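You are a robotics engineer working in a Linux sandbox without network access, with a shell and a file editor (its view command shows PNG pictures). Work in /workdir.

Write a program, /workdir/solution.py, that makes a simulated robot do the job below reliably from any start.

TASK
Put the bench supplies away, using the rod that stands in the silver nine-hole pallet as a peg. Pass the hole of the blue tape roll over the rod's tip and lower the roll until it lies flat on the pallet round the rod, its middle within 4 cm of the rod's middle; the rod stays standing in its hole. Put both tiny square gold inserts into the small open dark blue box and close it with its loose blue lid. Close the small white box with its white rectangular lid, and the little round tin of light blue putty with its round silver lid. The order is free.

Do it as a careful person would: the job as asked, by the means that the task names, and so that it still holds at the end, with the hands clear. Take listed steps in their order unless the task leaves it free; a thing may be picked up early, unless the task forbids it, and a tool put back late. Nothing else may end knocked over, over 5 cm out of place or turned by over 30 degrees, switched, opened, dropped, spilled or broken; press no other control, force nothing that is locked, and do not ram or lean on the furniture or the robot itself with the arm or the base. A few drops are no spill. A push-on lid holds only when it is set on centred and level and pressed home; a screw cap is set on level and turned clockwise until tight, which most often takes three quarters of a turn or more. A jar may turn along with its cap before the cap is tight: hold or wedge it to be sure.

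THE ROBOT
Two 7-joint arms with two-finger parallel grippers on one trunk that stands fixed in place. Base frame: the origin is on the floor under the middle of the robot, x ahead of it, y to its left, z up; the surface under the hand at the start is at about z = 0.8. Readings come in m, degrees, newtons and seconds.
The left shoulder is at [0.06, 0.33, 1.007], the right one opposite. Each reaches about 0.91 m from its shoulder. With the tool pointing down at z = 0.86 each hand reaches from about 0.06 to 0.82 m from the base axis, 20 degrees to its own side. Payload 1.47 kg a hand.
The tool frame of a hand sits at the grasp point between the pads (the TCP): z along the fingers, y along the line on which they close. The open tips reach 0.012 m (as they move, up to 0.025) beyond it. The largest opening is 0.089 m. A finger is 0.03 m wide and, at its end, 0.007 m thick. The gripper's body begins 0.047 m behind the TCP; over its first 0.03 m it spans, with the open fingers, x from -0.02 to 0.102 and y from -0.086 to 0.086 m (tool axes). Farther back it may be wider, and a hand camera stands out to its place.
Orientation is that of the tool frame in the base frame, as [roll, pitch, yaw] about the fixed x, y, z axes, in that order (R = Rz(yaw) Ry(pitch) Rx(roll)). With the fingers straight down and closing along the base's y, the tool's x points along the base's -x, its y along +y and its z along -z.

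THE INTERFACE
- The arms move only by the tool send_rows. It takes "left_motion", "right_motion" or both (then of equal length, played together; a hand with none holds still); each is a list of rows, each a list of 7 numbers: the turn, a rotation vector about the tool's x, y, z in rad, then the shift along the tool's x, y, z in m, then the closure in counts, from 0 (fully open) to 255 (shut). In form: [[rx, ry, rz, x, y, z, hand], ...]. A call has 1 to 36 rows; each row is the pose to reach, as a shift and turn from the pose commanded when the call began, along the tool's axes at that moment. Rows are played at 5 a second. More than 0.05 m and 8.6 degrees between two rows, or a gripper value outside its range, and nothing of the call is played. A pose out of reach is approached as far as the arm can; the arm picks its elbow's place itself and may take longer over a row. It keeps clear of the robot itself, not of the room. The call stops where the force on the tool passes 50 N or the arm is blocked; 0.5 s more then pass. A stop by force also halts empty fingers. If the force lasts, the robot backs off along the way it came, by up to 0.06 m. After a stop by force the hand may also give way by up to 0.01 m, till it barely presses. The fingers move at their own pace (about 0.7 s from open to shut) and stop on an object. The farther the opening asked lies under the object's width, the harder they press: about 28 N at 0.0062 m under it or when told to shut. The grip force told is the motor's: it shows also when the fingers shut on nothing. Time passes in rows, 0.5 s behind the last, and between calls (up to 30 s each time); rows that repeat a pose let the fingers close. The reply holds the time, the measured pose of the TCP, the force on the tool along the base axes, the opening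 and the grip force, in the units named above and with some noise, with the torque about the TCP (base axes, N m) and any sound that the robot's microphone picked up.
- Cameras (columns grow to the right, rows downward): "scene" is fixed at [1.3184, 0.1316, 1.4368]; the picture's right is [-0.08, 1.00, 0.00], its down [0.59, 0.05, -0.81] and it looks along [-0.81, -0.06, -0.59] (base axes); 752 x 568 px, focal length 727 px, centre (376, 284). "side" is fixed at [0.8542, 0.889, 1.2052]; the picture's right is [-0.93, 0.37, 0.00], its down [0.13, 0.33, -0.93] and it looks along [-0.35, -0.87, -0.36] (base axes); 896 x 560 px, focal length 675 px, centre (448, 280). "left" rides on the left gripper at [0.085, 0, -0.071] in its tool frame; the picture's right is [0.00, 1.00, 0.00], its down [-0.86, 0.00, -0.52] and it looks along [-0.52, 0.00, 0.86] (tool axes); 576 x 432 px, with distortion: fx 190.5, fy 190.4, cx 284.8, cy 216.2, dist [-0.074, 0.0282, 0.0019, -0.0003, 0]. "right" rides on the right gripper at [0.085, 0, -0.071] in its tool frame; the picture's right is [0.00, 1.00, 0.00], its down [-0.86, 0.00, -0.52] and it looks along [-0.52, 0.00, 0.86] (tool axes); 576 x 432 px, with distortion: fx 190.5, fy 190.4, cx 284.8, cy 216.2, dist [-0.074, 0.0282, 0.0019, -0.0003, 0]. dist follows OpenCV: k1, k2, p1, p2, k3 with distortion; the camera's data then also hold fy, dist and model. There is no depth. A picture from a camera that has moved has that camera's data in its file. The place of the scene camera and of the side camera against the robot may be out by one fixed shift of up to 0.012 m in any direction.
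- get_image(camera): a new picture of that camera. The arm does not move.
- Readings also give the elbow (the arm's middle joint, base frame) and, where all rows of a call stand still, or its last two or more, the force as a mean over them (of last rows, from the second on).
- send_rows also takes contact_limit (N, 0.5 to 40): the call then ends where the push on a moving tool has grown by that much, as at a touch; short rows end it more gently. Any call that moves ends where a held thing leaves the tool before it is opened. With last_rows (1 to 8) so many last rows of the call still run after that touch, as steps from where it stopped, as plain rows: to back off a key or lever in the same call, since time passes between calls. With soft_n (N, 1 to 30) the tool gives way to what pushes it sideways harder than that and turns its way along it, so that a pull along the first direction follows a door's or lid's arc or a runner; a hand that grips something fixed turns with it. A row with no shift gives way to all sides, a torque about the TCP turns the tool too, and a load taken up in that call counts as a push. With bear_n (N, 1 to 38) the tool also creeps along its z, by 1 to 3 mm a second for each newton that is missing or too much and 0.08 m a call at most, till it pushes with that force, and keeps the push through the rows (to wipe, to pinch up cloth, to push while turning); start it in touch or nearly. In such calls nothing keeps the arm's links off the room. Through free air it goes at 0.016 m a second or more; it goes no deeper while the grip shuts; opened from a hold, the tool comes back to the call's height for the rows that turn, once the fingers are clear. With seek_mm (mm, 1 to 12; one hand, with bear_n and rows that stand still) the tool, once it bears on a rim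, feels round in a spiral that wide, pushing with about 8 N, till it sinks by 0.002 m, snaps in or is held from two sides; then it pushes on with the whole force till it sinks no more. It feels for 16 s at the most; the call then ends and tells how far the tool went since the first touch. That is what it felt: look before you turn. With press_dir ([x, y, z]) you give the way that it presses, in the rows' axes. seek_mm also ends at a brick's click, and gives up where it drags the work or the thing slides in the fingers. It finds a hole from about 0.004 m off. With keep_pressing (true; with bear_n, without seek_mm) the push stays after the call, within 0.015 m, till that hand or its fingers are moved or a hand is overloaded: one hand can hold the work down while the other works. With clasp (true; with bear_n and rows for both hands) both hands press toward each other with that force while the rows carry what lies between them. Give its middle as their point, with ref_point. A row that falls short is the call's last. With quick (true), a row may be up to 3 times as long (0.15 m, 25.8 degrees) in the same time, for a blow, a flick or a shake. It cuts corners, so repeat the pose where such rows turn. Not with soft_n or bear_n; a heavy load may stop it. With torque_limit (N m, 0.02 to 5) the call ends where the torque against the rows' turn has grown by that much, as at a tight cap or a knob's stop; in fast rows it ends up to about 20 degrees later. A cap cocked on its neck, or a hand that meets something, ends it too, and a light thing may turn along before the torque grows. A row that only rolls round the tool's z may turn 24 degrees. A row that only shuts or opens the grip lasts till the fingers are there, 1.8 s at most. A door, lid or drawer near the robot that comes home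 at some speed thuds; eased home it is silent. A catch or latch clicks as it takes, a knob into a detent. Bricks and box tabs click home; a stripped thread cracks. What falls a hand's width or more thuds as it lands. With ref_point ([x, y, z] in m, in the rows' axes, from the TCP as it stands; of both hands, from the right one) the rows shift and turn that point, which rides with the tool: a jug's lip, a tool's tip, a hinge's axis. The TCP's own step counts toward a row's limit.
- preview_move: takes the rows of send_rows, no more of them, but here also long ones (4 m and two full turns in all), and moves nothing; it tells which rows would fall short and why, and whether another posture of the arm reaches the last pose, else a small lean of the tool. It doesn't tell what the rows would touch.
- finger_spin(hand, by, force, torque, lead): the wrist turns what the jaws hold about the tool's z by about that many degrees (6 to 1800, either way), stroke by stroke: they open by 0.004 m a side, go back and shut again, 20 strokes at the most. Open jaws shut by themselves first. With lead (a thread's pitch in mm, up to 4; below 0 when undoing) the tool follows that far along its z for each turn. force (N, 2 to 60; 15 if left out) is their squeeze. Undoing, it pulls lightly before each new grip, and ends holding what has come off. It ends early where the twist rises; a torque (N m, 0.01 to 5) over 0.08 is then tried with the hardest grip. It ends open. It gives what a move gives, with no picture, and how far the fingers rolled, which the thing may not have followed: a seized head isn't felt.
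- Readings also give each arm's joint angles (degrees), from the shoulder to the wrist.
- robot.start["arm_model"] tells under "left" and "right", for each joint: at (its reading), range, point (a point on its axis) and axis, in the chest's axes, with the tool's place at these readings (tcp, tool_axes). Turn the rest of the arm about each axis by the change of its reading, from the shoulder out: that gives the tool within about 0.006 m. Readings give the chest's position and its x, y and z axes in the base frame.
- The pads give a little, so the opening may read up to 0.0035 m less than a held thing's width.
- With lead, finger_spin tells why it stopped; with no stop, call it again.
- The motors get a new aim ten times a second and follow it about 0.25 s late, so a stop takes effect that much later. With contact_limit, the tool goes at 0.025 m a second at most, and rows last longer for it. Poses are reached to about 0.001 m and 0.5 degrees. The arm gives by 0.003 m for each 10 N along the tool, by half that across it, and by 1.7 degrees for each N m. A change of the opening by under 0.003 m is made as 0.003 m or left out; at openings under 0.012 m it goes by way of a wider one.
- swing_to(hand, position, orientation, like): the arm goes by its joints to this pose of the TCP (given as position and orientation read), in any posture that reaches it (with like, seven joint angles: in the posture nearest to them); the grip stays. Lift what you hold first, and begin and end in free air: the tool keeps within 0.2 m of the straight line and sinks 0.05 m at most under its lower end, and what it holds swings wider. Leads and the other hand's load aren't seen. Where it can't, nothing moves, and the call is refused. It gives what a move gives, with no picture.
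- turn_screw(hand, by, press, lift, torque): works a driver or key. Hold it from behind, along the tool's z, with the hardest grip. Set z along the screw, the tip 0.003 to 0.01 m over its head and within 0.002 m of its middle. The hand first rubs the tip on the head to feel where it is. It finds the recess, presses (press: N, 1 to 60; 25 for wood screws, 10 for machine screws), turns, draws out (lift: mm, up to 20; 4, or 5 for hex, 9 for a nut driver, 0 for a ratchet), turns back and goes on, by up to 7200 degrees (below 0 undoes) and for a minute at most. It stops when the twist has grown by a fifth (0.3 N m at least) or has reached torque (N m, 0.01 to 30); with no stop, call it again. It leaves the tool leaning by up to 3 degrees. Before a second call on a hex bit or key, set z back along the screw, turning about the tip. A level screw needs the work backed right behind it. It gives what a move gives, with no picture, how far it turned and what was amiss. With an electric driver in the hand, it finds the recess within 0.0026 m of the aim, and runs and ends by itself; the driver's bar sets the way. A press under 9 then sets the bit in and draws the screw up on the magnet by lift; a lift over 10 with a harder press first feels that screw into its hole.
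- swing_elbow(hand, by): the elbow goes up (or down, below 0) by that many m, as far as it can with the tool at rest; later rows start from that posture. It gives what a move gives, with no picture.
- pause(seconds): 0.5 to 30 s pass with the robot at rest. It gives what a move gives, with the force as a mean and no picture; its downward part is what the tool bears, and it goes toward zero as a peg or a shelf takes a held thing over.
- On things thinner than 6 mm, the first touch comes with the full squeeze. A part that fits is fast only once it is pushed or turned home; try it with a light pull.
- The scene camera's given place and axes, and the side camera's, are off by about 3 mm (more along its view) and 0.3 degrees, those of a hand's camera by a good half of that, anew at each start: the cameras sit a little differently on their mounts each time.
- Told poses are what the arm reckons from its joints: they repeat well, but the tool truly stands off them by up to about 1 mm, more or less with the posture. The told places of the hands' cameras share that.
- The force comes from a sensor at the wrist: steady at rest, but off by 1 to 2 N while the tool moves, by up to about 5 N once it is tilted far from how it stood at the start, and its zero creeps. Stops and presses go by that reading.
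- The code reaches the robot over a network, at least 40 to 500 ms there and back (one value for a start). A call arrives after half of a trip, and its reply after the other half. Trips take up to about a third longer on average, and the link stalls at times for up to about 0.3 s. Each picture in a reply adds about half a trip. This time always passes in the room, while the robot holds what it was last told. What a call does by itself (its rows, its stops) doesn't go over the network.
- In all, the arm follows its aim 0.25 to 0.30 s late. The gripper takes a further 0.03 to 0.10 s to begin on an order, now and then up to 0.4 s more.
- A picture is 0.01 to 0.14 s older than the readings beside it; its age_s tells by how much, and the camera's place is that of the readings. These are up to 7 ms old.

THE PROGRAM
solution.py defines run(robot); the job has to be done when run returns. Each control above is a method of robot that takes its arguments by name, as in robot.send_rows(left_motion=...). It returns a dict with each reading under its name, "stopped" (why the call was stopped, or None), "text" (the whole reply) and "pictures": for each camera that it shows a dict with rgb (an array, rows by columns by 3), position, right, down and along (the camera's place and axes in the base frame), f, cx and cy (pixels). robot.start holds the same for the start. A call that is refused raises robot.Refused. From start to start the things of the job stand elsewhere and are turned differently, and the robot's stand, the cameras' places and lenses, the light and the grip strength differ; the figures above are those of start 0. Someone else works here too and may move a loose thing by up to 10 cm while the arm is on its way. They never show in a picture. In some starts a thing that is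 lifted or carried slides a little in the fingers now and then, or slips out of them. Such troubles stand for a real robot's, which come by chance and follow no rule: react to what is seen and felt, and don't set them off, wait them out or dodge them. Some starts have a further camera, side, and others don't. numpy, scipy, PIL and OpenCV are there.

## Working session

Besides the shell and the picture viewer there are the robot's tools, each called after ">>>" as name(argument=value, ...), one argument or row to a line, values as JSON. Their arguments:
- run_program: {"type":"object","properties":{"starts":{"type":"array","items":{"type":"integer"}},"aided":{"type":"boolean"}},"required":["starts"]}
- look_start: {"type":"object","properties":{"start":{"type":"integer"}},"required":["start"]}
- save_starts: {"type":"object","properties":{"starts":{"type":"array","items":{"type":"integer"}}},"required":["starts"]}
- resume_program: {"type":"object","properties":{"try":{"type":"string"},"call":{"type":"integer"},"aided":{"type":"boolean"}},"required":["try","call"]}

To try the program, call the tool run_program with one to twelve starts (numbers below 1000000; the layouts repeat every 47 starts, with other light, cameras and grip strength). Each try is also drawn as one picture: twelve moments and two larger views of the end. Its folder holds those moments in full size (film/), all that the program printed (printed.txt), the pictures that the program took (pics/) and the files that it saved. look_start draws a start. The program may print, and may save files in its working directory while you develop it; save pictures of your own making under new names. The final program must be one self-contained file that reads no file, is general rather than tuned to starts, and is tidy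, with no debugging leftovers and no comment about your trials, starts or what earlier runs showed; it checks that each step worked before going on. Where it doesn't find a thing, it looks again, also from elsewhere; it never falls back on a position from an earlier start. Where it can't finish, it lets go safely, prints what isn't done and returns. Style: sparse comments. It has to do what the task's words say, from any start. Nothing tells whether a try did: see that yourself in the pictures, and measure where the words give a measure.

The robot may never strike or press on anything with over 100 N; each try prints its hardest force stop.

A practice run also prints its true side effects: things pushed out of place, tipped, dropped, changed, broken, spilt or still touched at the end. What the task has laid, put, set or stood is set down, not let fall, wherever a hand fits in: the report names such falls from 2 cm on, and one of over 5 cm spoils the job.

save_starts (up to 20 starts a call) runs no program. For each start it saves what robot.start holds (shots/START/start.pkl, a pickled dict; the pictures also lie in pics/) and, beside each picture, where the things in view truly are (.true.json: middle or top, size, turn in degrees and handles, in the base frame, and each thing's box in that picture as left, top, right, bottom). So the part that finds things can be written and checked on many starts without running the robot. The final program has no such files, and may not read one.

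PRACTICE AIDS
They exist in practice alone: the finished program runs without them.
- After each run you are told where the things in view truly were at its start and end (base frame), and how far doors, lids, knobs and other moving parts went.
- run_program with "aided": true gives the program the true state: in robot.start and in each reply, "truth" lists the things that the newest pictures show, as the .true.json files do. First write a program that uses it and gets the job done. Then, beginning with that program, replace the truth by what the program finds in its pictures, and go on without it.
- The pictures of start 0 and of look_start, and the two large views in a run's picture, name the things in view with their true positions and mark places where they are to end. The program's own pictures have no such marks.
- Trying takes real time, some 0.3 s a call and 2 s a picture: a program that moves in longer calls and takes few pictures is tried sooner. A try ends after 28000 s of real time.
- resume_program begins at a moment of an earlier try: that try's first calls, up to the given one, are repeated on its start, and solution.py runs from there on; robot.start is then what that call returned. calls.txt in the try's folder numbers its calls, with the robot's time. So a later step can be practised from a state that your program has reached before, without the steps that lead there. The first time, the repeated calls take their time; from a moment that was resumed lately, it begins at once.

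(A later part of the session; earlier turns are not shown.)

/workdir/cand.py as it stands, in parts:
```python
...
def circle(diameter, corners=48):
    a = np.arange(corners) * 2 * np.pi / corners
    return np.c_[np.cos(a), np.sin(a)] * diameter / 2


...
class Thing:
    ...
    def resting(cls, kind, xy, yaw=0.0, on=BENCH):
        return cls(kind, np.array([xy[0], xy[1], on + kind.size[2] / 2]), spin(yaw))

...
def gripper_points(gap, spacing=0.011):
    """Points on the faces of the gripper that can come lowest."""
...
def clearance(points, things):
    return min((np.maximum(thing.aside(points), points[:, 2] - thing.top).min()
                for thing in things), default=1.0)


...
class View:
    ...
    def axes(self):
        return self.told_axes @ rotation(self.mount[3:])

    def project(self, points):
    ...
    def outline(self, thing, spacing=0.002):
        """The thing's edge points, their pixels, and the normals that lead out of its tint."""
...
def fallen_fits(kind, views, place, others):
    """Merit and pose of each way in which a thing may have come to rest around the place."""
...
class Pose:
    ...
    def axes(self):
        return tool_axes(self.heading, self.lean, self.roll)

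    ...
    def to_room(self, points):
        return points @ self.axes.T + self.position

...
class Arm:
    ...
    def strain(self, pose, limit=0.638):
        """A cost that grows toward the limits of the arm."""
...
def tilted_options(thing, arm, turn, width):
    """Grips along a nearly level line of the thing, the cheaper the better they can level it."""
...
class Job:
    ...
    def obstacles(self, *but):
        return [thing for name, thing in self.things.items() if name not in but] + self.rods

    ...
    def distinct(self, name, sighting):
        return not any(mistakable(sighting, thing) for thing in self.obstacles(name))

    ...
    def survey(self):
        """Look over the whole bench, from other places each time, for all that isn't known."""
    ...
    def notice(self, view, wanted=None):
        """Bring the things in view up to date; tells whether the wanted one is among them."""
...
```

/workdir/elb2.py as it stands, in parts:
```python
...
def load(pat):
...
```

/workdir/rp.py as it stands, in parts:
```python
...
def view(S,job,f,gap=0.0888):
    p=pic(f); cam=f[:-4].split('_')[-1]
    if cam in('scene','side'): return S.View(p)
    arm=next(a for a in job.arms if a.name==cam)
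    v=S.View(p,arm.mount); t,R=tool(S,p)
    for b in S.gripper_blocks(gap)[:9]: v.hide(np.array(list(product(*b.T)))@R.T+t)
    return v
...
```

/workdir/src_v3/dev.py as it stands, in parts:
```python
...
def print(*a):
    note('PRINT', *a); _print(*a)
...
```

>>> run_program(
  starts=[235,236,237,238,239,240,241,242,243,244,245,246],
)

```text
start 235: the program ran to its end; ended at 419 s after 298 calls; force stops 0; side effects: none; picture: runs/041_start235/film.png
truly, at the start (base frame, m): masking tape middle [0.782, -0.158, 0.812], turned -160.0 degrees; aluminium rod pallet middle [0.551, -0.108, 0.833], turned 166.0 degrees; square carbide insert middle [0.691, 0.277, 0.802], turned 114.0 degrees; insert box middle [0.628, 0.28, 0.823], turned 75.0 degrees; square carbide insert middle [0.825, 0.373, 0.802], turned -95.0 degrees; label box middle [0.602, 0.212, 0.822], turned 94.0 degrees; putty tin middle [0.545, 0.116, 0.806], turned 30.0 degrees; carbide rod blank middle [0.597, -0.076, 0.894], turned 166.0 degrees; insert box lid middle [0.47, 0.333, 0.806], turned 180.0 degrees; label box lid middle [0.47, 0.203, 0.806], turned 180.0 degrees; putty tin lid middle [0.47, 0.073, 0.803], turned 180.0 degrees; felt oiling block middle [0.49, 0.5, 0.812], turned -165.0 degrees
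truly, at the end (base frame, m): masking tape middle [0.582, -0.075, 0.877], turned -157.0 degrees; aluminium rod pallet middle [0.551, -0.108, 0.833], turned 166.0 degrees; square carbide insert middle [0.666, 0.279, 0.806], turned 107.0 degrees; insert box middle [0.623, 0.281, 0.823], turned 75.0 degrees; square carbide insert middle [0.632, 0.279, 0.804], turned -105.0 degrees; label box middle [0.603, 0.211, 0.822], turned 94.0 degrees; putty tin middle [0.547, 0.115, 0.806], turned 32.0 degrees; ruby tipped master pin middle [0.48, -0.38, 0.852], turned 180.0 degrees; machine hatch door middle [0.49, -0.546, 1.366], slid to 0.0 (shut 0.0, open 0.37); master pin stand middle [0.48, -0.38, 0.82], turned 180.0 degrees; insert box lid middle [0.47, 0.333, 0.806], turned 180.0 degrees; label box lid middle [0.603, 0.211, 0.84], turned -86.0 degrees; felt oiling block middle [0.49, 0.5, 0.812], turned -165.0 degrees; chuck jaw middle [0.45, -0.707, 1.145], slid to -0.0 (shut 0.0, open 0.003); measuring spindle middle [0.45, -0.72, 1.124], turned to 0.0 degrees (shut 0.0, open 360.0); carbide rod blank middle [0.597, -0.076, 0.894], turned 166.0 degrees
truly, parts that move: machine hatch door slides from 0 (shut) to 370 (open) mm: 0 at the start, 0 to 0 on the way, 0 at the end; chuck jaw slides from 0 (shut) to 3 (open) mm: -0 at the start, -0 to -0 on the way, -0 at the end; measuring spindle turns from 0 (shut) to 360 (open) degrees: 0 at the start, 0 to 0 on the way, 0 at the end
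first insert: it slipped from the fingers
first insert: no hand gets at the first insert
first insert: no hand gets at the first insert
first insert: no hand gets at the first insert
first insert: no hand gets at the first insert
first insert: no hand gets at the first insert
first insert: no hand gets at the first insert
first insert: no hand gets at the first insert
first insert: no hand gets at the first insert
first insert: no hand gets at the first insert
first insert: no hand gets at the first insert
first insert: no hand gets at the first insert
Not done: first insert, blue lid

start 236: the program ran to its end; ended at 306 s after 195 calls; force stops 0; side effects: none; picture: runs/041_start236/film.png
truly, at the start (base frame, m): masking tape middle [0.679, 0.055, 0.812], turned -129.0 degrees; aluminium rod pallet middle [0.432, -0.284, 0.833], turned -155.0 degrees; square carbide insert middle [0.732, 0.274, 0.802], turned -29.0 degrees; insert box middle [0.496, 0.148, 0.823], turned 17.0 degrees; square carbide insert middle [0.547, 0.108, 0.802], turned 123.0 degrees; label box middle [0.675, 0.173, 0.822], turned -107.0 degrees; putty tin middle [0.511, -0.079, 0.806], turned 80.0 degrees; label box lid middle [0.42, 0.166, 0.806], turned 180.0 degrees; insert box lid middle [0.42, 0.296, 0.806], turned 180.0 degrees; carbide rod blank middle [0.448, -0.23, 0.894], turned -155.0 degrees; putty tin lid middle [0.42, 0.036, 0.803], turned 180.0 degrees; felt oiling block middle [0.44, 0.45, 0.812], turned -165.0 degrees; rubber stamp middle [0.45, 0.6, 0.839], turned -100.0 degrees
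truly, at the end (base frame, m): masking tape middle [0.436, -0.237, 0.877], turned -129.0 degrees; aluminium rod pallet middle [0.432, -0.284, 0.833], turned -155.0 degrees; square carbide insert middle [0.491, 0.149, 0.813], turned -58.0 degrees; insert box middle [0.497, 0.147, 0.823], turned 17.0 degrees; square carbide insert middle [0.494, 0.147, 0.804], turned 166.0 degrees; label box middle [0.676, 0.173, 0.822], turned -107.0 degrees; putty tin middle [0.513, -0.078, 0.806], turned 80.0 degrees; carbide rod blank middle [0.448, -0.23, 0.894], turned -155.0 degrees; ruby tipped master pin middle [0.43, -0.43, 0.852], turned 180.0 degrees; master pin stand middle [0.43, -0.43, 0.82], turned 180.0 degrees; machine hatch door middle [0.44, -0.596, 1.366], slid to 0.0 (shut 0.0, open 0.37); felt oiling block middle [0.44, 0.45, 0.812], turned -165.0 degrees; insert box lid middle [0.497, 0.147, 0.843], turned -163.0 degrees; rubber stamp middle [0.45, 0.6, 0.839], turned -100.0 degrees; label box lid middle [0.676, 0.173, 0.84], turned -107.0 degrees; putty tin lid middle [0.513, -0.078, 0.81], turned 156.0 degrees
truly, parts that move: machine hatch door slides from 0 (shut) to 370 (open) mm: 0 at the start, 0 to 0 on the way, 0 at the end; chuck jaw slides from 0 (shut) to 3 (open) mm: -0 at the start, -0 to -0 on the way, -0 at the end
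All is put away.

start 237: the program ran to its end; ended at 362 s after 202 calls; force stops 0; side effects: none; picture: runs/041_start237/film.png
truly, at the start (base frame, m): masking tape middle [0.757, 0.09, 0.812], turned 16.0 degrees; aluminium rod pallet middle [0.766, -0.182, 0.833], turned -173.0 degrees; square carbide insert middle [0.77, 0.235, 0.802], turned 97.0 degrees; insert box middle [0.634, 0.088, 0.823], turned -67.0 degrees; square carbide insert middle [0.674, -0.035, 0.802], turned 23.0 degrees; label box middle [0.603, -0.038, 0.822], turned -149.0 degrees; putty tin middle [0.58, -0.228, 0.806], turned -163.0 degrees; insert box lid middle [0.47, 0.26, 0.806], turned 180.0 degrees; label box lid middle [0.47, 0.13, 0.806], turned 180.0 degrees; putty tin lid middle [0.47, 0.0, 0.803], turned 180.0 degrees; felt oiling block middle [0.49, 0.45, 0.812], turned -165.0 degrees; ruby tipped master pin middle [0.48, -0.43, 0.852], turned 180.0 degrees
truly, at the end (base frame, m): masking tape middle [0.791, -0.146, 0.877], turned 16.0 degrees; aluminium rod pallet middle [0.766, -0.182, 0.833], turned -173.0 degrees; square carbide insert middle [0.629, 0.092, 0.804], turned 24.0 degrees; insert box middle [0.629, 0.085, 0.823], turned -67.0 degrees; square carbide insert middle [0.61, 0.084, 0.808], turned -42.0 degrees; label box middle [0.604, -0.038, 0.822], turned -150.0 degrees; putty tin middle [0.582, -0.227, 0.806], turned -165.0 degrees; ruby tipped master pin middle [0.48, -0.43, 0.852], turned 180.0 degrees; master pin stand middle [0.48, -0.43, 0.82], turned 180.0 degrees; machine hatch door middle [0.49, -0.596, 1.366], slid to 0.0 (shut 0.0, open 0.37); felt oiling block middle [0.49, 0.45, 0.812], turned -165.0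 degrees; putty tin lid middle [0.582, -0.227, 0.81], turned 157.0 degrees; insert box lid middle [0.629, 0.085, 0.843], turned 113.0 degrees; measuring spindle middle [0.45, -0.77, 1.124], turned to 0.0 degrees (shut 0.0, open 360.0)
truly, parts that move: machine hatch door slides from 0 (shut) to 370 (open) mm: 0 at the start, 0 to 0 on the way, 0 at the end; measuring spindle turns from 0 (shut) to 360 (open) degrees: 0 at the start, 0 to 0 on the way, 0 at the end; demagnetiser lid turns from 0 (shut) to 105 (open) degrees: -0 at the start, -0 to -0 on the way, -0 at the end
All is put away.

start 238: the program ran to its end; ended at 329 s after 194 calls; force stops 0; side effects: none; picture: runs/041_start238/film.png
truly, at the start (base frame, m): masking tape middle [0.661, 0.157, 0.812], turned -117.0 degrees; aluminium rod pallet middle [0.483, -0.135, 0.833], turned -78.0 degrees; square carbide insert middle [0.576, 0.364, 0.802], turned -94.0 degrees; insert box middle [0.469, 0.395, 0.823], turned -103.0 degrees; square carbide insert middle [0.697, 0.327, 0.802], turned 122.0 degrees; label box middle [0.431, 0.333, 0.822], turned 68.0 degrees; putty tin middle [0.618, 0.027, 0.806], turned -4.0 degrees; felt oiling block middle [0.39, 0.5, 0.812], turned -165.0 degrees; insert box lid middle [0.37, 0.427, 0.806], turned 180.0 degrees; carbide rod blank middle [0.434, -0.107, 0.894], turned -78.0 degrees; rubber stamp middle [0.4, 0.65, 0.839], turned -100.0 degrees; bench brush middle [0.617, 0.597, 0.822], turned -160.0 degrees; label box lid middle [0.37, 0.297, 0.806], turned 180.0 degrees; putty tin lid middle [0.37, 0.167, 0.803], turned 180.0 degrees; ink pad lid middle [0.415, 0.777, 0.803], turned to 180.0 degrees (shut 0.0, open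 180.0); marker pen middle [0.65, 0.74, 0.809], turned -168.0 degrees
truly, at the end (base frame, m): masking tape middle [0.43, -0.123, 0.877], turned -77.0 degrees; aluminium rod pallet middle [0.483, -0.135, 0.833], turned -78.0 degrees; square carbide insert middle [0.457, 0.391, 0.804], turned -96.0 degrees; insert box middle [0.467, 0.395, 0.823], turned -105.0 degrees; square carbide insert middle [0.477, 0.385, 0.804], turned -15.0 degrees; label box middle [0.432, 0.333, 0.822], turned 68.0 degrees; putty tin middle [0.619, 0.026, 0.806], turned -7.0 degrees; label box lid middle [0.432, 0.333, 0.84], turned -112.0 degrees; ruby tipped master pin middle [0.38, -0.38, 0.852], turned 180.0 degrees; insert box lid middle [0.467, 0.395, 0.843], turned -105.0 degrees; machine hatch door middle [0.39, -0.546, 1.366], slid to 0.0 (shut 0.0, open 0.37); master pin stand middle [0.38, -0.38, 0.82], turned 180.0 degrees; carbide rod blank middle [0.434, -0.107, 0.894], turned -78.0 degrees; felt oiling block middle [0.39, 0.5, 0.812], turned -165.0 degrees; chuck jaw middle [0.35, -0.707, 1.145], slid to -0.0 (shut 0.0, open 0.003); measuring spindle middle [0.35, -0.72, 1.124], turned to 0.0 degrees (shut 0.0, open 360.0)
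truly, parts that move: ink pad lid turns from 0 (shut) to 180 (open) degrees: 180 at the start, 180 to 180 on the way, 180 at the end; machine hatch door slides from 0 (shut) to 370 (open) mm: 0 at the start, 0 to 0 on the way, 0 at the end; chuck jaw slides from 0 (shut) to 3 (open) mm: -0 at the start, -0 to -0 on the way, -0 at the end; measuring spindle turns from 0 (shut) to 360 (open) degrees: 0 at the start, 0 to 0 on the way, 0 at the end
All is put away.

start 239: the program ran to its end; ended at 356 s after 180 calls; force stops 0; side effects: none; picture: runs/041_start239/film.png
truly, at the start (base frame, m): masking tape middle [0.756, -0.19, 0.812], turned 75.0 degrees; aluminium rod pallet middle [0.584, -0.436, 0.833], turned -178.0 degrees; square carbide insert middle [0.765, 0.128, 0.802], turned -61.0 degrees; insert box middle [0.587, 0.286, 0.823], turned 67.0 degrees; square carbide insert middle [0.734, 0.277, 0.802], turned -113.0 degrees; label box middle [0.565, 0.201, 0.822], turned -172.0 degrees; putty tin middle [0.623, 0.065, 0.806], turned 93.0 degrees; ruby tipped master pin middle [0.43, -0.43, 0.852], turned 180.0 degrees; master pin stand middle [0.43, -0.43, 0.82], turned 180.0 degrees; measuring spindle middle [0.4, -0.77, 1.124], turned to 0.0 degrees (shut 0.0, open 360.0); insert box lid middle [0.42, 0.245, 0.806], turned 180.0 degrees; machine hatch door middle [0.44, -0.596, 1.366], slid to 0.0 (shut 0.0, open 0.37); label box lid middle [0.42, 0.115, 0.806], turned 180.0 degrees; carbide rod blank middle [0.62, -0.392, 0.894], turned -178.0 degrees; felt oiling block middle [0.44, 0.45, 0.812], turned -165.0 degrees; putty tin lid middle [0.42, -0.015, 0.803], turned 180.0 degrees
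truly, at the end (base frame, m): masking tape middle [0.605, -0.383, 0.877], turned 59.0 degrees; aluminium rod pallet middle [0.584, -0.436, 0.833], turned -178.0 degrees; square carbide insert middle [0.597, 0.287, 0.804], turned -172.0 degrees; insert box middle [0.589, 0.286, 0.823], turned 67.0 degrees; square carbide insert middle [0.576, 0.287, 0.804], turned -107.0 degrees; label box middle [0.566, 0.201, 0.822], turned -172.0 degrees; putty tin middle [0.628, 0.065, 0.806], turned 98.0 degrees; ruby tipped master pin middle [0.43, -0.43, 0.852], turned 180.0 degrees; carbide rod blank middle [0.62, -0.392, 0.894], turned -178.0 degrees; master pin stand middle [0.43, -0.43, 0.82], turned 180.0 degrees; insert box lid middle [0.589, 0.286, 0.843], turned -113.0 degrees; felt oiling block middle [0.44, 0.45, 0.812], turned -165.0 degrees; machine hatch door middle [0.44, -0.596, 1.366], slid to 0.0 (shut 0.0, open 0.37); label box lid middle [0.566, 0.201, 0.84], turned -172.0 degrees; rubber stamp middle [0.45, 0.6, 0.839], turned -100.0 degrees; chuck jaw middle [0.4, -0.757, 1.145], slid to -0.0 (shut 0.0, open 0.003)
truly, parts that move: measuring spindle turns from 0 (shut) to 360 (open) degrees: 0 at the start, 0 to 0 on the way, 0 at the end; machine hatch door slides from 0 (shut) to 370 (open) mm: 0 at the start, 0 to 0 on the way, 0 at the end; chuck jaw slides from 0 (shut) to 3 (open) mm: -0 at the start, -0 to -0 on the way, -0 at the end; demagnetiser lid turns from 0 (shut) to 105 (open) degrees: -0 at the start, -0 to -0 on the way, -0 at the end; spare key turns from 0 (shut) to 360 (open) degrees: 0 at the start, 0 to 0 on the way, 0 at the end; log-in key turns from 0 (shut) to 90 (open) degrees: 90 at the start, 90 to 90 on the way, 90 at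 the end; measure start button slides from 0 (shut) to 3 (open) mm: -0 at the start, -0 to -0 on the way, -0 at the end
All is put away.

start 240: the program ran to its end; ended at 379 s after 194 calls; force stops 0; side effects: none; picture: runs/041_start240/film.png
truly, at the start (base frame, m): masking tape middle [0.753, -0.134, 0.812], turned 111.0 degrees; aluminium rod pallet middle [0.567, -0.152, 0.833], turned 15.0 degrees; square carbide insert middle [0.58, 0.188, 0.802], turned 73.0 degrees; insert box middle [0.516, 0.192, 0.823], turned -9.0 degrees; square carbide insert middle [0.568, 0.225, 0.802], turned -24.0 degrees; label box middle [0.696, 0.297, 0.822], turned 170.0 degrees; putty tin middle [0.513, 0.016, 0.806], turned -168.0 degrees; carbide rod blank middle [0.542, -0.202, 0.894], turned 15.0 degrees; insert box lid middle [0.42, 0.331, 0.806], turned 180.0 degrees; label box lid middle [0.42, 0.201, 0.806], turned 180.0 degrees; putty tin lid middle [0.42, 0.071, 0.803], turned 180.0 degrees; felt oiling block middle [0.44, 0.45, 0.812], turned -165.0 degrees; rubber stamp middle [0.45, 0.6, 0.839], turned -100.0 degrees
truly, at the end (base frame, m): masking tape middle [0.531, -0.188, 0.877], turned 91.0 degrees; aluminium rod pallet middle [0.567, -0.152, 0.833], turned 15.0 degrees; square carbide insert middle [0.528, 0.186, 0.804], turned -102.0 degrees; insert box middle [0.522, 0.19, 0.823], turned -9.0 degrees; square carbide insert middle [0.516, 0.194, 0.804], turned -13.0 degrees; label box middle [0.697, 0.296, 0.822], turned 170.0 degrees; putty tin middle [0.515, 0.015, 0.806], turned -167.0 degrees; carbide rod blank middle [0.542, -0.202, 0.894], turned 15.0 degrees; ruby tipped master pin middle [0.43,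 -0.43, 0.852], turned 180.0 degrees; master pin stand middle [0.43, -0.43, 0.82], turned 180.0 degrees; insert box lid middle [0.522, 0.19, 0.843], turned 171.0 degrees; machine hatch door middle [0.44, -0.596, 1.366], slid to 0.0 (shut 0.0, open 0.37); felt oiling block middle [0.44, 0.45, 0.812], turned -165.0 degrees; label box lid middle [0.697, 0.296, 0.84], turned 170.0 degrees; rubber stamp middle [0.45, 0.6, 0.839], turned -100.0 degrees; measuring spindle middle [0.4, -0.77, 1.124], turned to 0.0 degrees (shut 0.0, open 360.0)
truly, parts that move: machine hatch door slides from 0 (shut) to 370 (open) mm: 0 at the start, 0 to 0 on the way, 0 at the end; measuring spindle turns from 0 (shut) to 360 (open) degrees: 0 at the start, 0 to 0 on the way, 0 at the end
second insert: the second insert is not between the fingers
All is put away.

start 241: the program ran to its end; ended at 357 s after 203 calls; force stops 0; side effects: none; picture: runs/041_start241/film.png
truly, at the start (base frame, m): masking tape middle [0.675, -0.289, 0.812], turned -80.0 degrees; aluminium rod pallet middle [0.486, -0.206, 0.833], turned -165.0 degrees; square carbide insert middle [0.794, 0.061, 0.802], turned 38.0 degrees; insert box middle [0.635, 0.107, 0.823], turned 115.0 degrees; square carbide insert middle [0.769, 0.122, 0.802], turned -8.0 degrees; label box middle [0.696, 0.179, 0.822], turned -157.0 degrees; putty tin middle [0.801, -0.008, 0.806], turned -59.0 degrees; carbide rod blank middle [0.511, -0.156, 0.894], turned -165.0 degrees; putty tin lid middle [0.47, -0.042, 0.803], turned 180.0 degrees; label box lid middle [0.47, 0.088, 0.806], turned 180.0 degrees; insert box lid middle [0.47, 0.218, 0.806], turned 180.0 degrees; ruby tipped master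 pin middle [0.48, -0.43, 0.852], turned 180.0 degrees; master pin stand middle [0.48, -0.43, 0.82], turned 180.0 degrees
truly, at the end (base frame, m): masking tape middle [0.497, -0.161, 0.877], turned -39.0 degrees; aluminium rod pallet middle [0.486, -0.206, 0.833], turned -165.0 degrees; square carbide insert middle [0.632, 0.113, 0.809], turned 41.0 degrees; insert box middle [0.632, 0.106, 0.823], turned 114.0 degrees; square carbide insert middle [0.633, 0.115, 0.804], turned -66.0 degrees; label box middle [0.697, 0.178, 0.822], turned -157.0 degrees; putty tin middle [0.802, -0.009, 0.806], turned -60.0 degrees; carbide rod blank middle [0.511, -0.156, 0.894], turned -165.0 degrees; ruby tipped master pin middle [0.48, -0.43, 0.852], turned 180.0 degrees; master pin stand middle [0.48, -0.43, 0.82], turned 180.0 degrees; machine hatch door middle [0.49, -0.596, 1.366], slid to 0.0 (shut 0.0, open 0.37); felt oiling block middle [0.49, 0.45, 0.812], turned -165.0 degrees; rubber stamp middle [0.5, 0.6, 0.839], turned -100.0 degrees; insert box lid middle [0.632, 0.106, 0.843], turned 114.0 degrees; label box lid middle [0.697, 0.178, 0.84], turned -157.0 degrees
truly, parts that move: machine hatch door slides from 0 (shut) to 370 (open) mm: 0 at the start, 0 to 0 on the way, 0 at the end; measuring spindle turns from 0 (shut) to 360 (open) degrees: 0 at the start, 0 to 0 on the way, 0 at the end
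first insert: the first insert is not between the fingers
All is put away.

start 242: the program ran to its end; ended at 425 s after 230 calls; force stops 0; side effects: none; picture: runs/041_start242/film.png
truly, at the start (base frame, m): masking tape middle [0.615, 0.003, 0.812], turned 7.0 degrees; aluminium rod pallet middle [0.527, -0.266, 0.833], turned -165.0 degrees; square carbide insert middle [0.777, 0.184, 0.802], turned 14.0 degrees; insert box middle [0.644, 0.225, 0.823], turned 121.0 degrees; square carbide insert middle [0.504, 0.087, 0.802], turned 89.0 degrees; label box middle [0.475, 0.265, 0.822], turned 6.0 degrees; putty tin middle [0.384, -0.115, 0.806], turned -127.0 degrees; putty tin lid middle [0.42, 0.011, 0.803], turned 180.0 degrees; carbide rod blank middle [0.552, -0.216, 0.894], turned -165.0 degrees; insert box lid middle [0.42, 0.271, 0.806], turned -180.0 degrees; label box lid middle [0.42, 0.141, 0.806], turned -180.0 degrees; felt oiling block middle [0.44, 0.45, 0.812], turned -165.0 degrees
truly, at the end (base frame, m): masking tape middle [0.538, -0.222, 0.877], turned -15.0 degrees; aluminium rod pallet middle [0.527, -0.266, 0.833], turned -165.0 degrees; square carbide insert middle [0.637, 0.236, 0.807], turned -93.0 degrees; insert box middle [0.634, 0.229, 0.823], turned 120.0 degrees; square carbide insert middle [0.632, 0.223, 0.804], turned -3.0 degrees; label box middle [0.495, 0.328, 0.822], turned 6.0 degrees; putty tin middle [0.385, -0.115, 0.806], turned -128.0 degrees; carbide rod blank middle [0.552, -0.216, 0.894], turned -165.0 degrees; label box lid middle [0.495, 0.328, 0.84], turned -174.0 degrees; ruby tipped master pin middle [0.43, -0.43, 0.852], turned -180.0 degrees; master pin stand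 middle [0.43, -0.43, 0.82], turned -180.0 degrees; machine hatch door middle [0.44, -0.595, 1.366], slid to 0.0 (shut 0.0, open 0.37); felt oiling block middle [0.44, 0.45, 0.812], turned -165.0 degrees; insert box lid middle [0.634, 0.229, 0.843], turned 120.0 degrees; putty tin lid middle [0.385, -0.115, 0.81], turned 175.0 degrees; rubber stamp middle [0.45, 0.6, 0.839], turned -100.0 degrees
truly, parts that move: machine hatch door slides from 0 (shut) to 370 (open) mm: 0 at the start, 0 to 0 on the way, 0 at the end
white lid: it slipped from the fingers
All is put away.

start 243: the program ran to its end; ended at 311 s after 179 calls; force stops 0; side effects: none; picture: runs/041_start243/film.png
truly, at the start (base frame, m): masking tape middle [0.695, -0.222, 0.812], turned -67.0 degrees; aluminium rod pallet middle [0.427, -0.203, 0.833], turned -1.0 degrees; square carbide insert middle [0.72, 0.267, 0.802], turned -47.0 degrees; insert box middle [0.462, 0.319, 0.823], turned 170.0 degrees; square carbide insert middle [0.636, 0.205, 0.802], turned -24.0 degrees; label box middle [0.651, 0.128, 0.822], turned 131.0 degrees; putty tin middle [0.48, 0.188, 0.806], turned 8.0 degrees; insert box lid middle [0.42, 0.218, 0.806], turned 180.0 degrees; felt oiling block middle [0.44, 0.45, 0.812], turned -165.0 degrees; carbide rod blank middle [0.389, -0.244, 0.894], turned -1.0 degrees; putty tin lid middle [0.42, -0.042, 0.803], turned 180.0 degrees; label box lid middle [0.42, 0.088, 0.806], turned 180.0 degrees; rubber stamp middle [0.45, 0.6, 0.839], turned -100.0 degrees; bench brush middle [0.667, 0.547, 0.822], turned -160.0 degrees; ruby tipped master pin middle [0.43, -0.43, 0.852], turned 180.0 degrees
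truly, at the end (base frame, m): masking tape middle [0.382, -0.229, 0.877], turned -146.0 degrees; aluminium rod pallet middle [0.427, -0.203, 0.833], turned -1.0 degrees; square carbide insert middle [0.461, 0.317, 0.809], turned -8.0 degrees; insert box middle [0.462, 0.319, 0.823], turned 170.0 degrees; square carbide insert middle [0.462, 0.315, 0.804], turned -9.0 degrees; label box middle [0.652, 0.126, 0.822], turned 131.0 degrees; putty tin middle [0.482, 0.192, 0.806], turned 10.0 degrees; carbide rod blank middle [0.389, -0.244, 0.894], turned -1.0 degrees; insert box lid middle [0.462, 0.319, 0.843], turned 170.0 degrees; ruby tipped master pin middle [0.43, -0.43, 0.852], turned 180.0 degrees; master pin stand middle [0.43, -0.43, 0.82], turned 180.0 degrees; machine hatch door middle [0.44, -0.596, 1.366], slid to 0.0 (shut 0.0, open 0.37); felt oiling block middle [0.44, 0.45, 0.812], turned -165.0 degrees; putty tin lid middle [0.482, 0.192, 0.81], turned -157.0 degrees; rubber stamp middle [0.45, 0.6, 0.839], turned -100.0 degrees; label box lid middle [0.652, 0.126, 0.84], turned 131.0 degrees
truly, parts that move: machine hatch door slides from 0 (shut) to 370 (open) mm: 0 at the start, 0 to 0 on the way, 0 at the end
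All is put away.

start 244: the program ran to its end; ended at 365 s after 218 calls; force stops 0; side effects: none; picture: runs/041_start244/film.png
truly, at the start (base frame, m): masking tape middle [0.606, 0.184, 0.812], turned -138.0 degrees; aluminium rod pallet middle [0.526, -0.051, 0.833], turned -2.0 degrees; square carbide insert middle [0.762, 0.318, 0.802], turned -97.0 degrees; insert box middle [0.615, 0.322, 0.823], turned 97.0 degrees; square carbide insert middle [0.497, 0.15, 0.802], turned 38.0 degrees; label box middle [0.397, 0.03, 0.822], turned 129.0 degrees; putty tin middle [0.383, -0.067, 0.806], turned -122.0 degrees; carbide rod blank middle [0.487, -0.091, 0.894], turned -2.0 degrees; insert box lid middle [0.37, 0.375, 0.806], turned 180.0 degrees; label box lid middle [0.37, 0.245, 0.806], turned 180.0 degrees; felt oiling block middle [0.39, 0.45, 0.812], turned -165.0 degrees; putty tin lid middle [0.37, 0.115, 0.803], turned 180.0 degrees; rubber stamp middle [0.4, 0.6, 0.839], turned -100.0 degrees; bench brush middle [0.617, 0.547, 0.822], turned -160.0 degrees
truly, at the end (base frame, m): masking tape middle [0.48, -0.075, 0.877], turned -176.0 degrees; aluminium rod pallet middle [0.526, -0.051, 0.833], turned -2.0 degrees; square carbide insert middle [0.61, 0.321, 0.807], turned 17.0 degrees; insert box middle [0.61, 0.322, 0.823], turned 95.0 degrees; square carbide insert middle [0.598, 0.316, 0.804], turned 8.0 degrees; label box middle [0.398, 0.029, 0.822], turned 129.0 degrees; putty tin middle [0.385, -0.066, 0.806], turned -119.0 degrees; ruby tipped master pin middle [0.38, -0.43, 0.852], turned 180.0 degrees; master pin stand middle [0.38, -0.43, 0.82], turned 180.0 degrees; carbide rod blank middle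 [0.487, -0.091, 0.894], turned -2.0 degrees; insert box lid middle [0.61, 0.322, 0.843], turned 95.0 degrees; felt oiling block middle [0.39, 0.45, 0.812], turned -165.0 degrees; machine hatch door middle [0.39, -0.596, 1.366], slid to 0.0 (shut 0.0, open 0.37); bench brush middle [0.617, 0.547, 0.822], turned -160.0 degrees; rubber stamp middle [0.4, 0.6, 0.839], turned -100.0 degrees; putty tin lid middle [0.385, -0.066, 0.81], turned 159.0 degrees
truly, parts that move: machine hatch door slides from 0 (shut) to 370 (open) mm: 0 at the start, 0 to 0 on the way, 0 at the end; station power selector turns from 0 (shut) to 60 (open) degrees: 60 at the start, 60 to 60 on the way, 60 at the end; measuring spindle turns from 0 (shut) to 360 (open) degrees: 0 at the start, 0 to 0 on the way, 0 at the end; demag button slides from 0 (shut) to 4 (open) mm: -0 at the start, -0 to -0 on the way, -0 at the end
blue lid: it slipped from the fingers
All is put away.

start 245: the program ran to its end; ended at 287 s after 181 calls; force stops 0; side effects: none; picture: runs/041_start245/film.png
truly, at the start (base frame, m): masking tape middle [0.515, -0.443, 0.812], turned 25.0 degrees; aluminium rod pallet middle [0.245, -0.64, 0.833], turned -15.0 degrees; square carbide insert middle [0.759, -0.474, 0.802], turned -149.0 degrees; insert box middle [0.564, -0.269, 0.823], turned 63.0 degrees; square carbide insert middle [0.612, -0.38, 0.802], turned 125.0 degrees; label box middle [0.677, -0.366, 0.822], turned 48.0 degrees; putty tin middle [0.441, -0.359, 0.806], turned -94.0 degrees; carbide rod blank middle [0.198, -0.67, 0.894], turned -15.0 degrees; insert box lid middle [0.528, -0.136, 0.806], turned 135.0 degrees; label box lid middle [0.436, -0.228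, 0.806], turned 135.0 degrees; putty tin lid middle [0.344, -0.32, 0.803], turned 135.0 degrees; felt oiling block middle [0.629, -0.064, 0.812], turned 150.0 degrees; steel setting block middle [0.634, -0.613, 0.811], turned 135.0 degrees
truly, at the end (base frame, m): masking tape middle [0.203, -0.657, 0.877], turned -72.0 degrees; aluminium rod pallet middle [0.245, -0.64, 0.833], turned -15.0 degrees; square carbide insert middle [0.571, -0.266, 0.808], turned 7.0 degrees; insert box middle [0.564, -0.268, 0.823], turned 63.0 degrees; square carbide insert middle [0.547, -0.27, 0.808], turned 139.0 degrees; label box middle [0.677, -0.365, 0.822], turned 45.0 degrees; putty tin middle [0.442, -0.357, 0.806], turned -94.0 degrees; putty tin lid middle [0.442, -0.357, 0.81], turned 36.0 degrees; insert box lid middle [0.564, -0.268, 0.843], turned 63.0 degrees; label box lid middle [0.677, -0.365, 0.84], turned 45.0 degrees
truly, parts that move: station power selector turns from 0 (shut) to 60 (open) degrees: 60 at the start, 60 to 60 on the way, 60 at the end; demag button slides from 0 (shut) to 4 (open) mm: -0 at the start, -0 to -0 on the way, -0 at the end; stop button slides from 0 (shut) to 4 (open) mm: -0 at the start, -0 to -0 on the way, -0 at the end; blow button slides from 0 (shut) to 4 (open) mm: -0 at the start, -0 to -0 on the way, -0 at the end; station emergency stop slides from 0 (shut) to 6 (open) mm: 0 at the start, 0 to 0 on the way, 0 at the end
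All is put away.

start 246: the program ran to its end; ended at 282 s after 184 calls; force stops 0; side effects: none; picture: runs/041_start246/film.png
truly, at the start (base frame, m): masking tape middle [0.698, -0.109, 0.812], turned 33.0 degrees; aluminium rod pallet middle [0.741, -0.311, 0.833], turned -85.0 degrees; square carbide insert middle [0.797, 0.299, 0.802], turned -17.0 degrees; insert box middle [0.695, 0.134, 0.823], turned -80.0 degrees; square carbide insert middle [0.712, 0.201, 0.802], turned -146.0 degrees; label box middle [0.538, 0.133, 0.822], turned -19.0 degrees; putty tin middle [0.472, -0.068, 0.806], turned 50.0 degrees; insert box lid middle [0.42, 0.172, 0.806], turned -180.0 degrees; putty tin lid middle [0.42, -0.088, 0.803], turned 180.0 degrees; label box lid middle [0.42, 0.042, 0.806], turned -180.0 degrees; ruby tipped master pin middle [0.43, -0.38, 0.852], turned -180.0 degrees; master pin stand middle [0.43, -0.38, 0.82], turned -180.0 degrees; felt oiling block middle [0.44, 0.5, 0.812], turned -165.0 degrees; carbide rod blank middle [0.696, -0.278, 0.894], turned -85.0 degrees
truly, at the end (base frame, m): masking tape middle [0.691, -0.295, 0.877], turned -7.0 degrees; aluminium rod pallet middle [0.741, -0.311, 0.833], turned -85.0 degrees; square carbide insert middle [0.696, 0.14, 0.804], turned 113.0 degrees; insert box middle [0.696, 0.134, 0.823], turned -80.0 degrees; square carbide insert middle [0.695, 0.124, 0.808], turned -172.0 degrees; label box middle [0.539, 0.132, 0.822], turned -19.0 degrees; putty tin middle [0.474, -0.067, 0.806], turned 48.0 degrees; ruby tipped master pin middle [0.43, -0.38, 0.852], turned -180.0 degrees; machine hatch door middle [0.44, -0.545, 1.366], slid to 0.0 (shut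 0.0, open 0.37); master pin stand middle [0.43, -0.38, 0.82], turned -180.0 degrees; felt oiling block middle [0.44, 0.5, 0.812], turned -165.0 degrees; carbide rod blank middle [0.696, -0.278, 0.894], turned -85.0 degrees; label box lid middle [0.539, 0.132, 0.84], turned 161.0 degrees; chuck jaw middle [0.4, -0.707, 1.145], slid to -0.0 (shut 0.0, open 0.003); measuring spindle middle [0.4, -0.72, 1.124], turned to 0.0 degrees (shut 0.0, open 360.0); putty tin lid middle [0.474, -0.067, 0.81], turned 176.0 degrees
truly, parts that move: machine hatch door slides from 0 (shut) to 370 (open) mm: 0 at the start, 0 to 0 on the way, 0 at the end; chuck jaw slides from 0 (shut) to 3 (open) mm: -0 at the start, -0 to -0 on the way, -0 at the end; measuring spindle turns from 0 (shut) to 360 (open) degrees: 0 at the start, 0 to 0 on the way, 0 at the end; spare key turns from 0 (shut) to 360 (open) degrees: 0 at the start, 0 to 0 on the way, 0 at the end; log-in key turns from 0 (shut) to 90 (open) degrees: 90 at the start, 90 to 90 on the way, 90 at the end; demagnetiser lid turns from 0 (shut) to 105 (open) degrees: -0 at the start, -0 to -0 on the way, -0 at the end; machine emergency stop slides from 0 (shut) to 6 (open) mm: 0 at the start, 0 to 0 on the way, 0 at the end; measure start button slides from 0 (shut) to 3 (open) mm: -0 at the start, -0 to -0 on the way, -0 at the end
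All is put away.
```

```bash
cd /workdir; python3 - <<'EOF'
import glob,json
d='/workdir/runs/041_start235'
fs=[f for f in sorted(glob.glob(d+'/pics/*.json')) if '/000_' not in f]
L=[l.split() for l in open(d+'/calls.txt')]
calls=[l for l in L if 'get_image' in l]
for f,c in list(zip(fs,calls))[20:36]: print(f[-15:],c[:2],json.load(open(f))['position'])
print(' '.join(l[0]+l[3][:2] for l in L[84:112]))
EOF
```

```text
s/104_left.json ['85', '141.7'] [0.7619, 0.3077, 0.9529]
s/108_left.json ['89', '146.4'] [0.7608, 0.3086, 0.9128]
s/119_left.json ['98', '157.5'] [0.6463, 0.2805, 1.039]
s/122_left.json ['101', '161.0'] [0.6913, 0.3477, 1.0396]
s/125_left.json ['104', '164.5'] [0.5657, 0.2874, 1.0386]
s/129_left.json ['107', '167.9'] [0.6787, 0.2084, 1.0398]
s/133_left.json ['111', '173.8'] [0.6662, 0.2793, 1.0395]
s/137_left.json ['114', '177.2'] [0.7117, 0.3467, 1.0386]
s/140_left.json ['117', '180.7'] [0.5867, 0.2869, 1.0391]
s/143_left.json ['120', '184.2'] [0.7001, 0.2078, 1.0398]
s/148_left.json ['124', '190.3'] [0.6666, 0.2797, 1.0391]
s/151_left.json ['127', '193.8'] [0.7117, 0.3467, 1.0392]
s/155_left.json ['130', '198.0'] [0.5878, 0.287, 1.0397]
s/158_left.json ['133', '201.6'] [0.7, 0.2077, 1.0391]
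s/163_left.json ['137', '208.5'] [0.8754, 0.3676, 0.9722]
s/167_left.json ['141', '213.1'] [0.8751, 0.3691, 0.9325]
85ge 86se 87se 88pa 89ge 90se 91se 92se 93se 94pa 95se 96se 97pa 98ge 99se 100pa 101ge 102se 103pa 104ge 105se 106pa 107ge 108se 109se 110pa 111ge 112se
```

```bash
cd /workdir && cat > rp2.py <<'EOF'
import sys,cv2,numpy as np,importlib,rp,time
from dataclasses import replace
from itertools import product
S=importlib.import_module('cand')
for n,s in(('left',1),('right',-1)):
    rp.Rb.start.update({n+'_position':[.42,.33*s,1.14],n+'_orientation':[180,0,0],n+'_elbow':np.array([0,.33*s,1.3]),n+'_joint angles':S.UPRIGHT,n+'_finger_gap':.0888})
d='runs/041_start235'
job,miss,rest=rp.survey(S,d)
for k in ('first insert','white box','putty tin'): job.things.pop(k)
job.things['white lid']=S.Thing.resting(S.WHITE_LID,(.603,.211),94,.834); job.things['tin lid']=S.Thing.resting(S.TIN_LID,(.547,.115),0,.8065)
T=[]
for ks in((119,122,125,129),(133,137,140,143)):
    V=[rp.view(S,job,d+'/pics/%d_left.png'%k) for k in ks]
    for v in V: job.notice(v)
    fits=sorted(S.fallen_fits(S.INSERT,V,np.array([.666,.279,.803]),job.obstacles()),key=lambda f:-f[0])
    for m,f in fits[:4]: print(round(m,2),f.middle.round(4),f.tilt,f.axes[2].round(2),round(f.match,2),job.distinct('first insert',f))
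    th=fits[0][1]; arm=job.arms[1]
    for turn in (0,90,180,270):
        print(turn,[(round(c),round(float(min(arm.strain(p),99))),round(S.clearance(p.to_room(S.gripper_points(.022)),job.obstacles())*1000)) for c,p in list(S.tilted_options(th,arm,turn,.0127))[2:7]])
for v in V:
    c=v.project(np.array([.666,.279,.806]))
    im=cv2.resize(cv2.getRectSubPix(v.rgb,(40,40),tuple(map(float,c)))[...,::-1],None,fx=6,fy=6,interpolation=cv2.INTER_CUBIC)
    for q in (v.outline(th)[1]-c+20)*6: cv2.circle(im,tuple(map(int,q)),1,(0,0,255))
    T.append(im)
cv2.imwrite('v/b.png',np.hstack(T))
EOF
python3 rp2.py
```

```text
0.74 [0.666  0.2801 0.8112] 93 [ 0.06  1.   -0.05] 0.99 True
0.66 [0.6667 0.2797 0.8082] 77 [-0.06  0.97  0.22] 0.91 True
0.64 [0.6666 0.2799 0.8087] 78 [-0.03  0.98  0.2 ] 0.89 True
0 [(18, 99, -1), (14, 99, -1), (11, 99, -1), (8, 99, -1), (6, 99, -1)]
90 [(110, 1, -1), (113, 0, -1), (117, 1, -1), (122, 1, -1), (127, 2, -1)]
180 [(11, 0, -1), (14, 0, -1), (18, 0, -1), (22, 0, -1), (27, 0, -1)]
270 [(117, 1, -1), (113, 1, -1), (110, 1, -1), (107, 2, -1), (105, 4, -1)]
0.73 [0.6658 0.2802 0.8095] 81 [-0.1   0.98  0.15] 0.98 True
0.73 [0.6659 0.2802 0.8098] 98 [ 0.08  0.99 -0.13] 0.98 True
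0.64 [0.6664 0.2799 0.8077] 81 [-0.02  0.99  0.16] 0.89 True
0.63 [0.6674 0.2802 0.8088] 55 [-0.    0.82  0.57] 0.88 True
0 [(15, 0, -1), (11, 0, -1), (9, 0, -1), (6, 0, -1), (5, 0, -1)]
90 [(109, 1, 0), (106, 1, 0), (103, 1, -1), (101, 2, -1), (100, 3, -1)]
180 [(9, 99, -1), (11, 99, -1), (15, 99, -1), (19, 99, -1), (23, 99, -1)]
270 [(103, 1, -1), (106, 1, 0), (109, 1, 0), (112, 2, -1), (117, 3, -1)]
```

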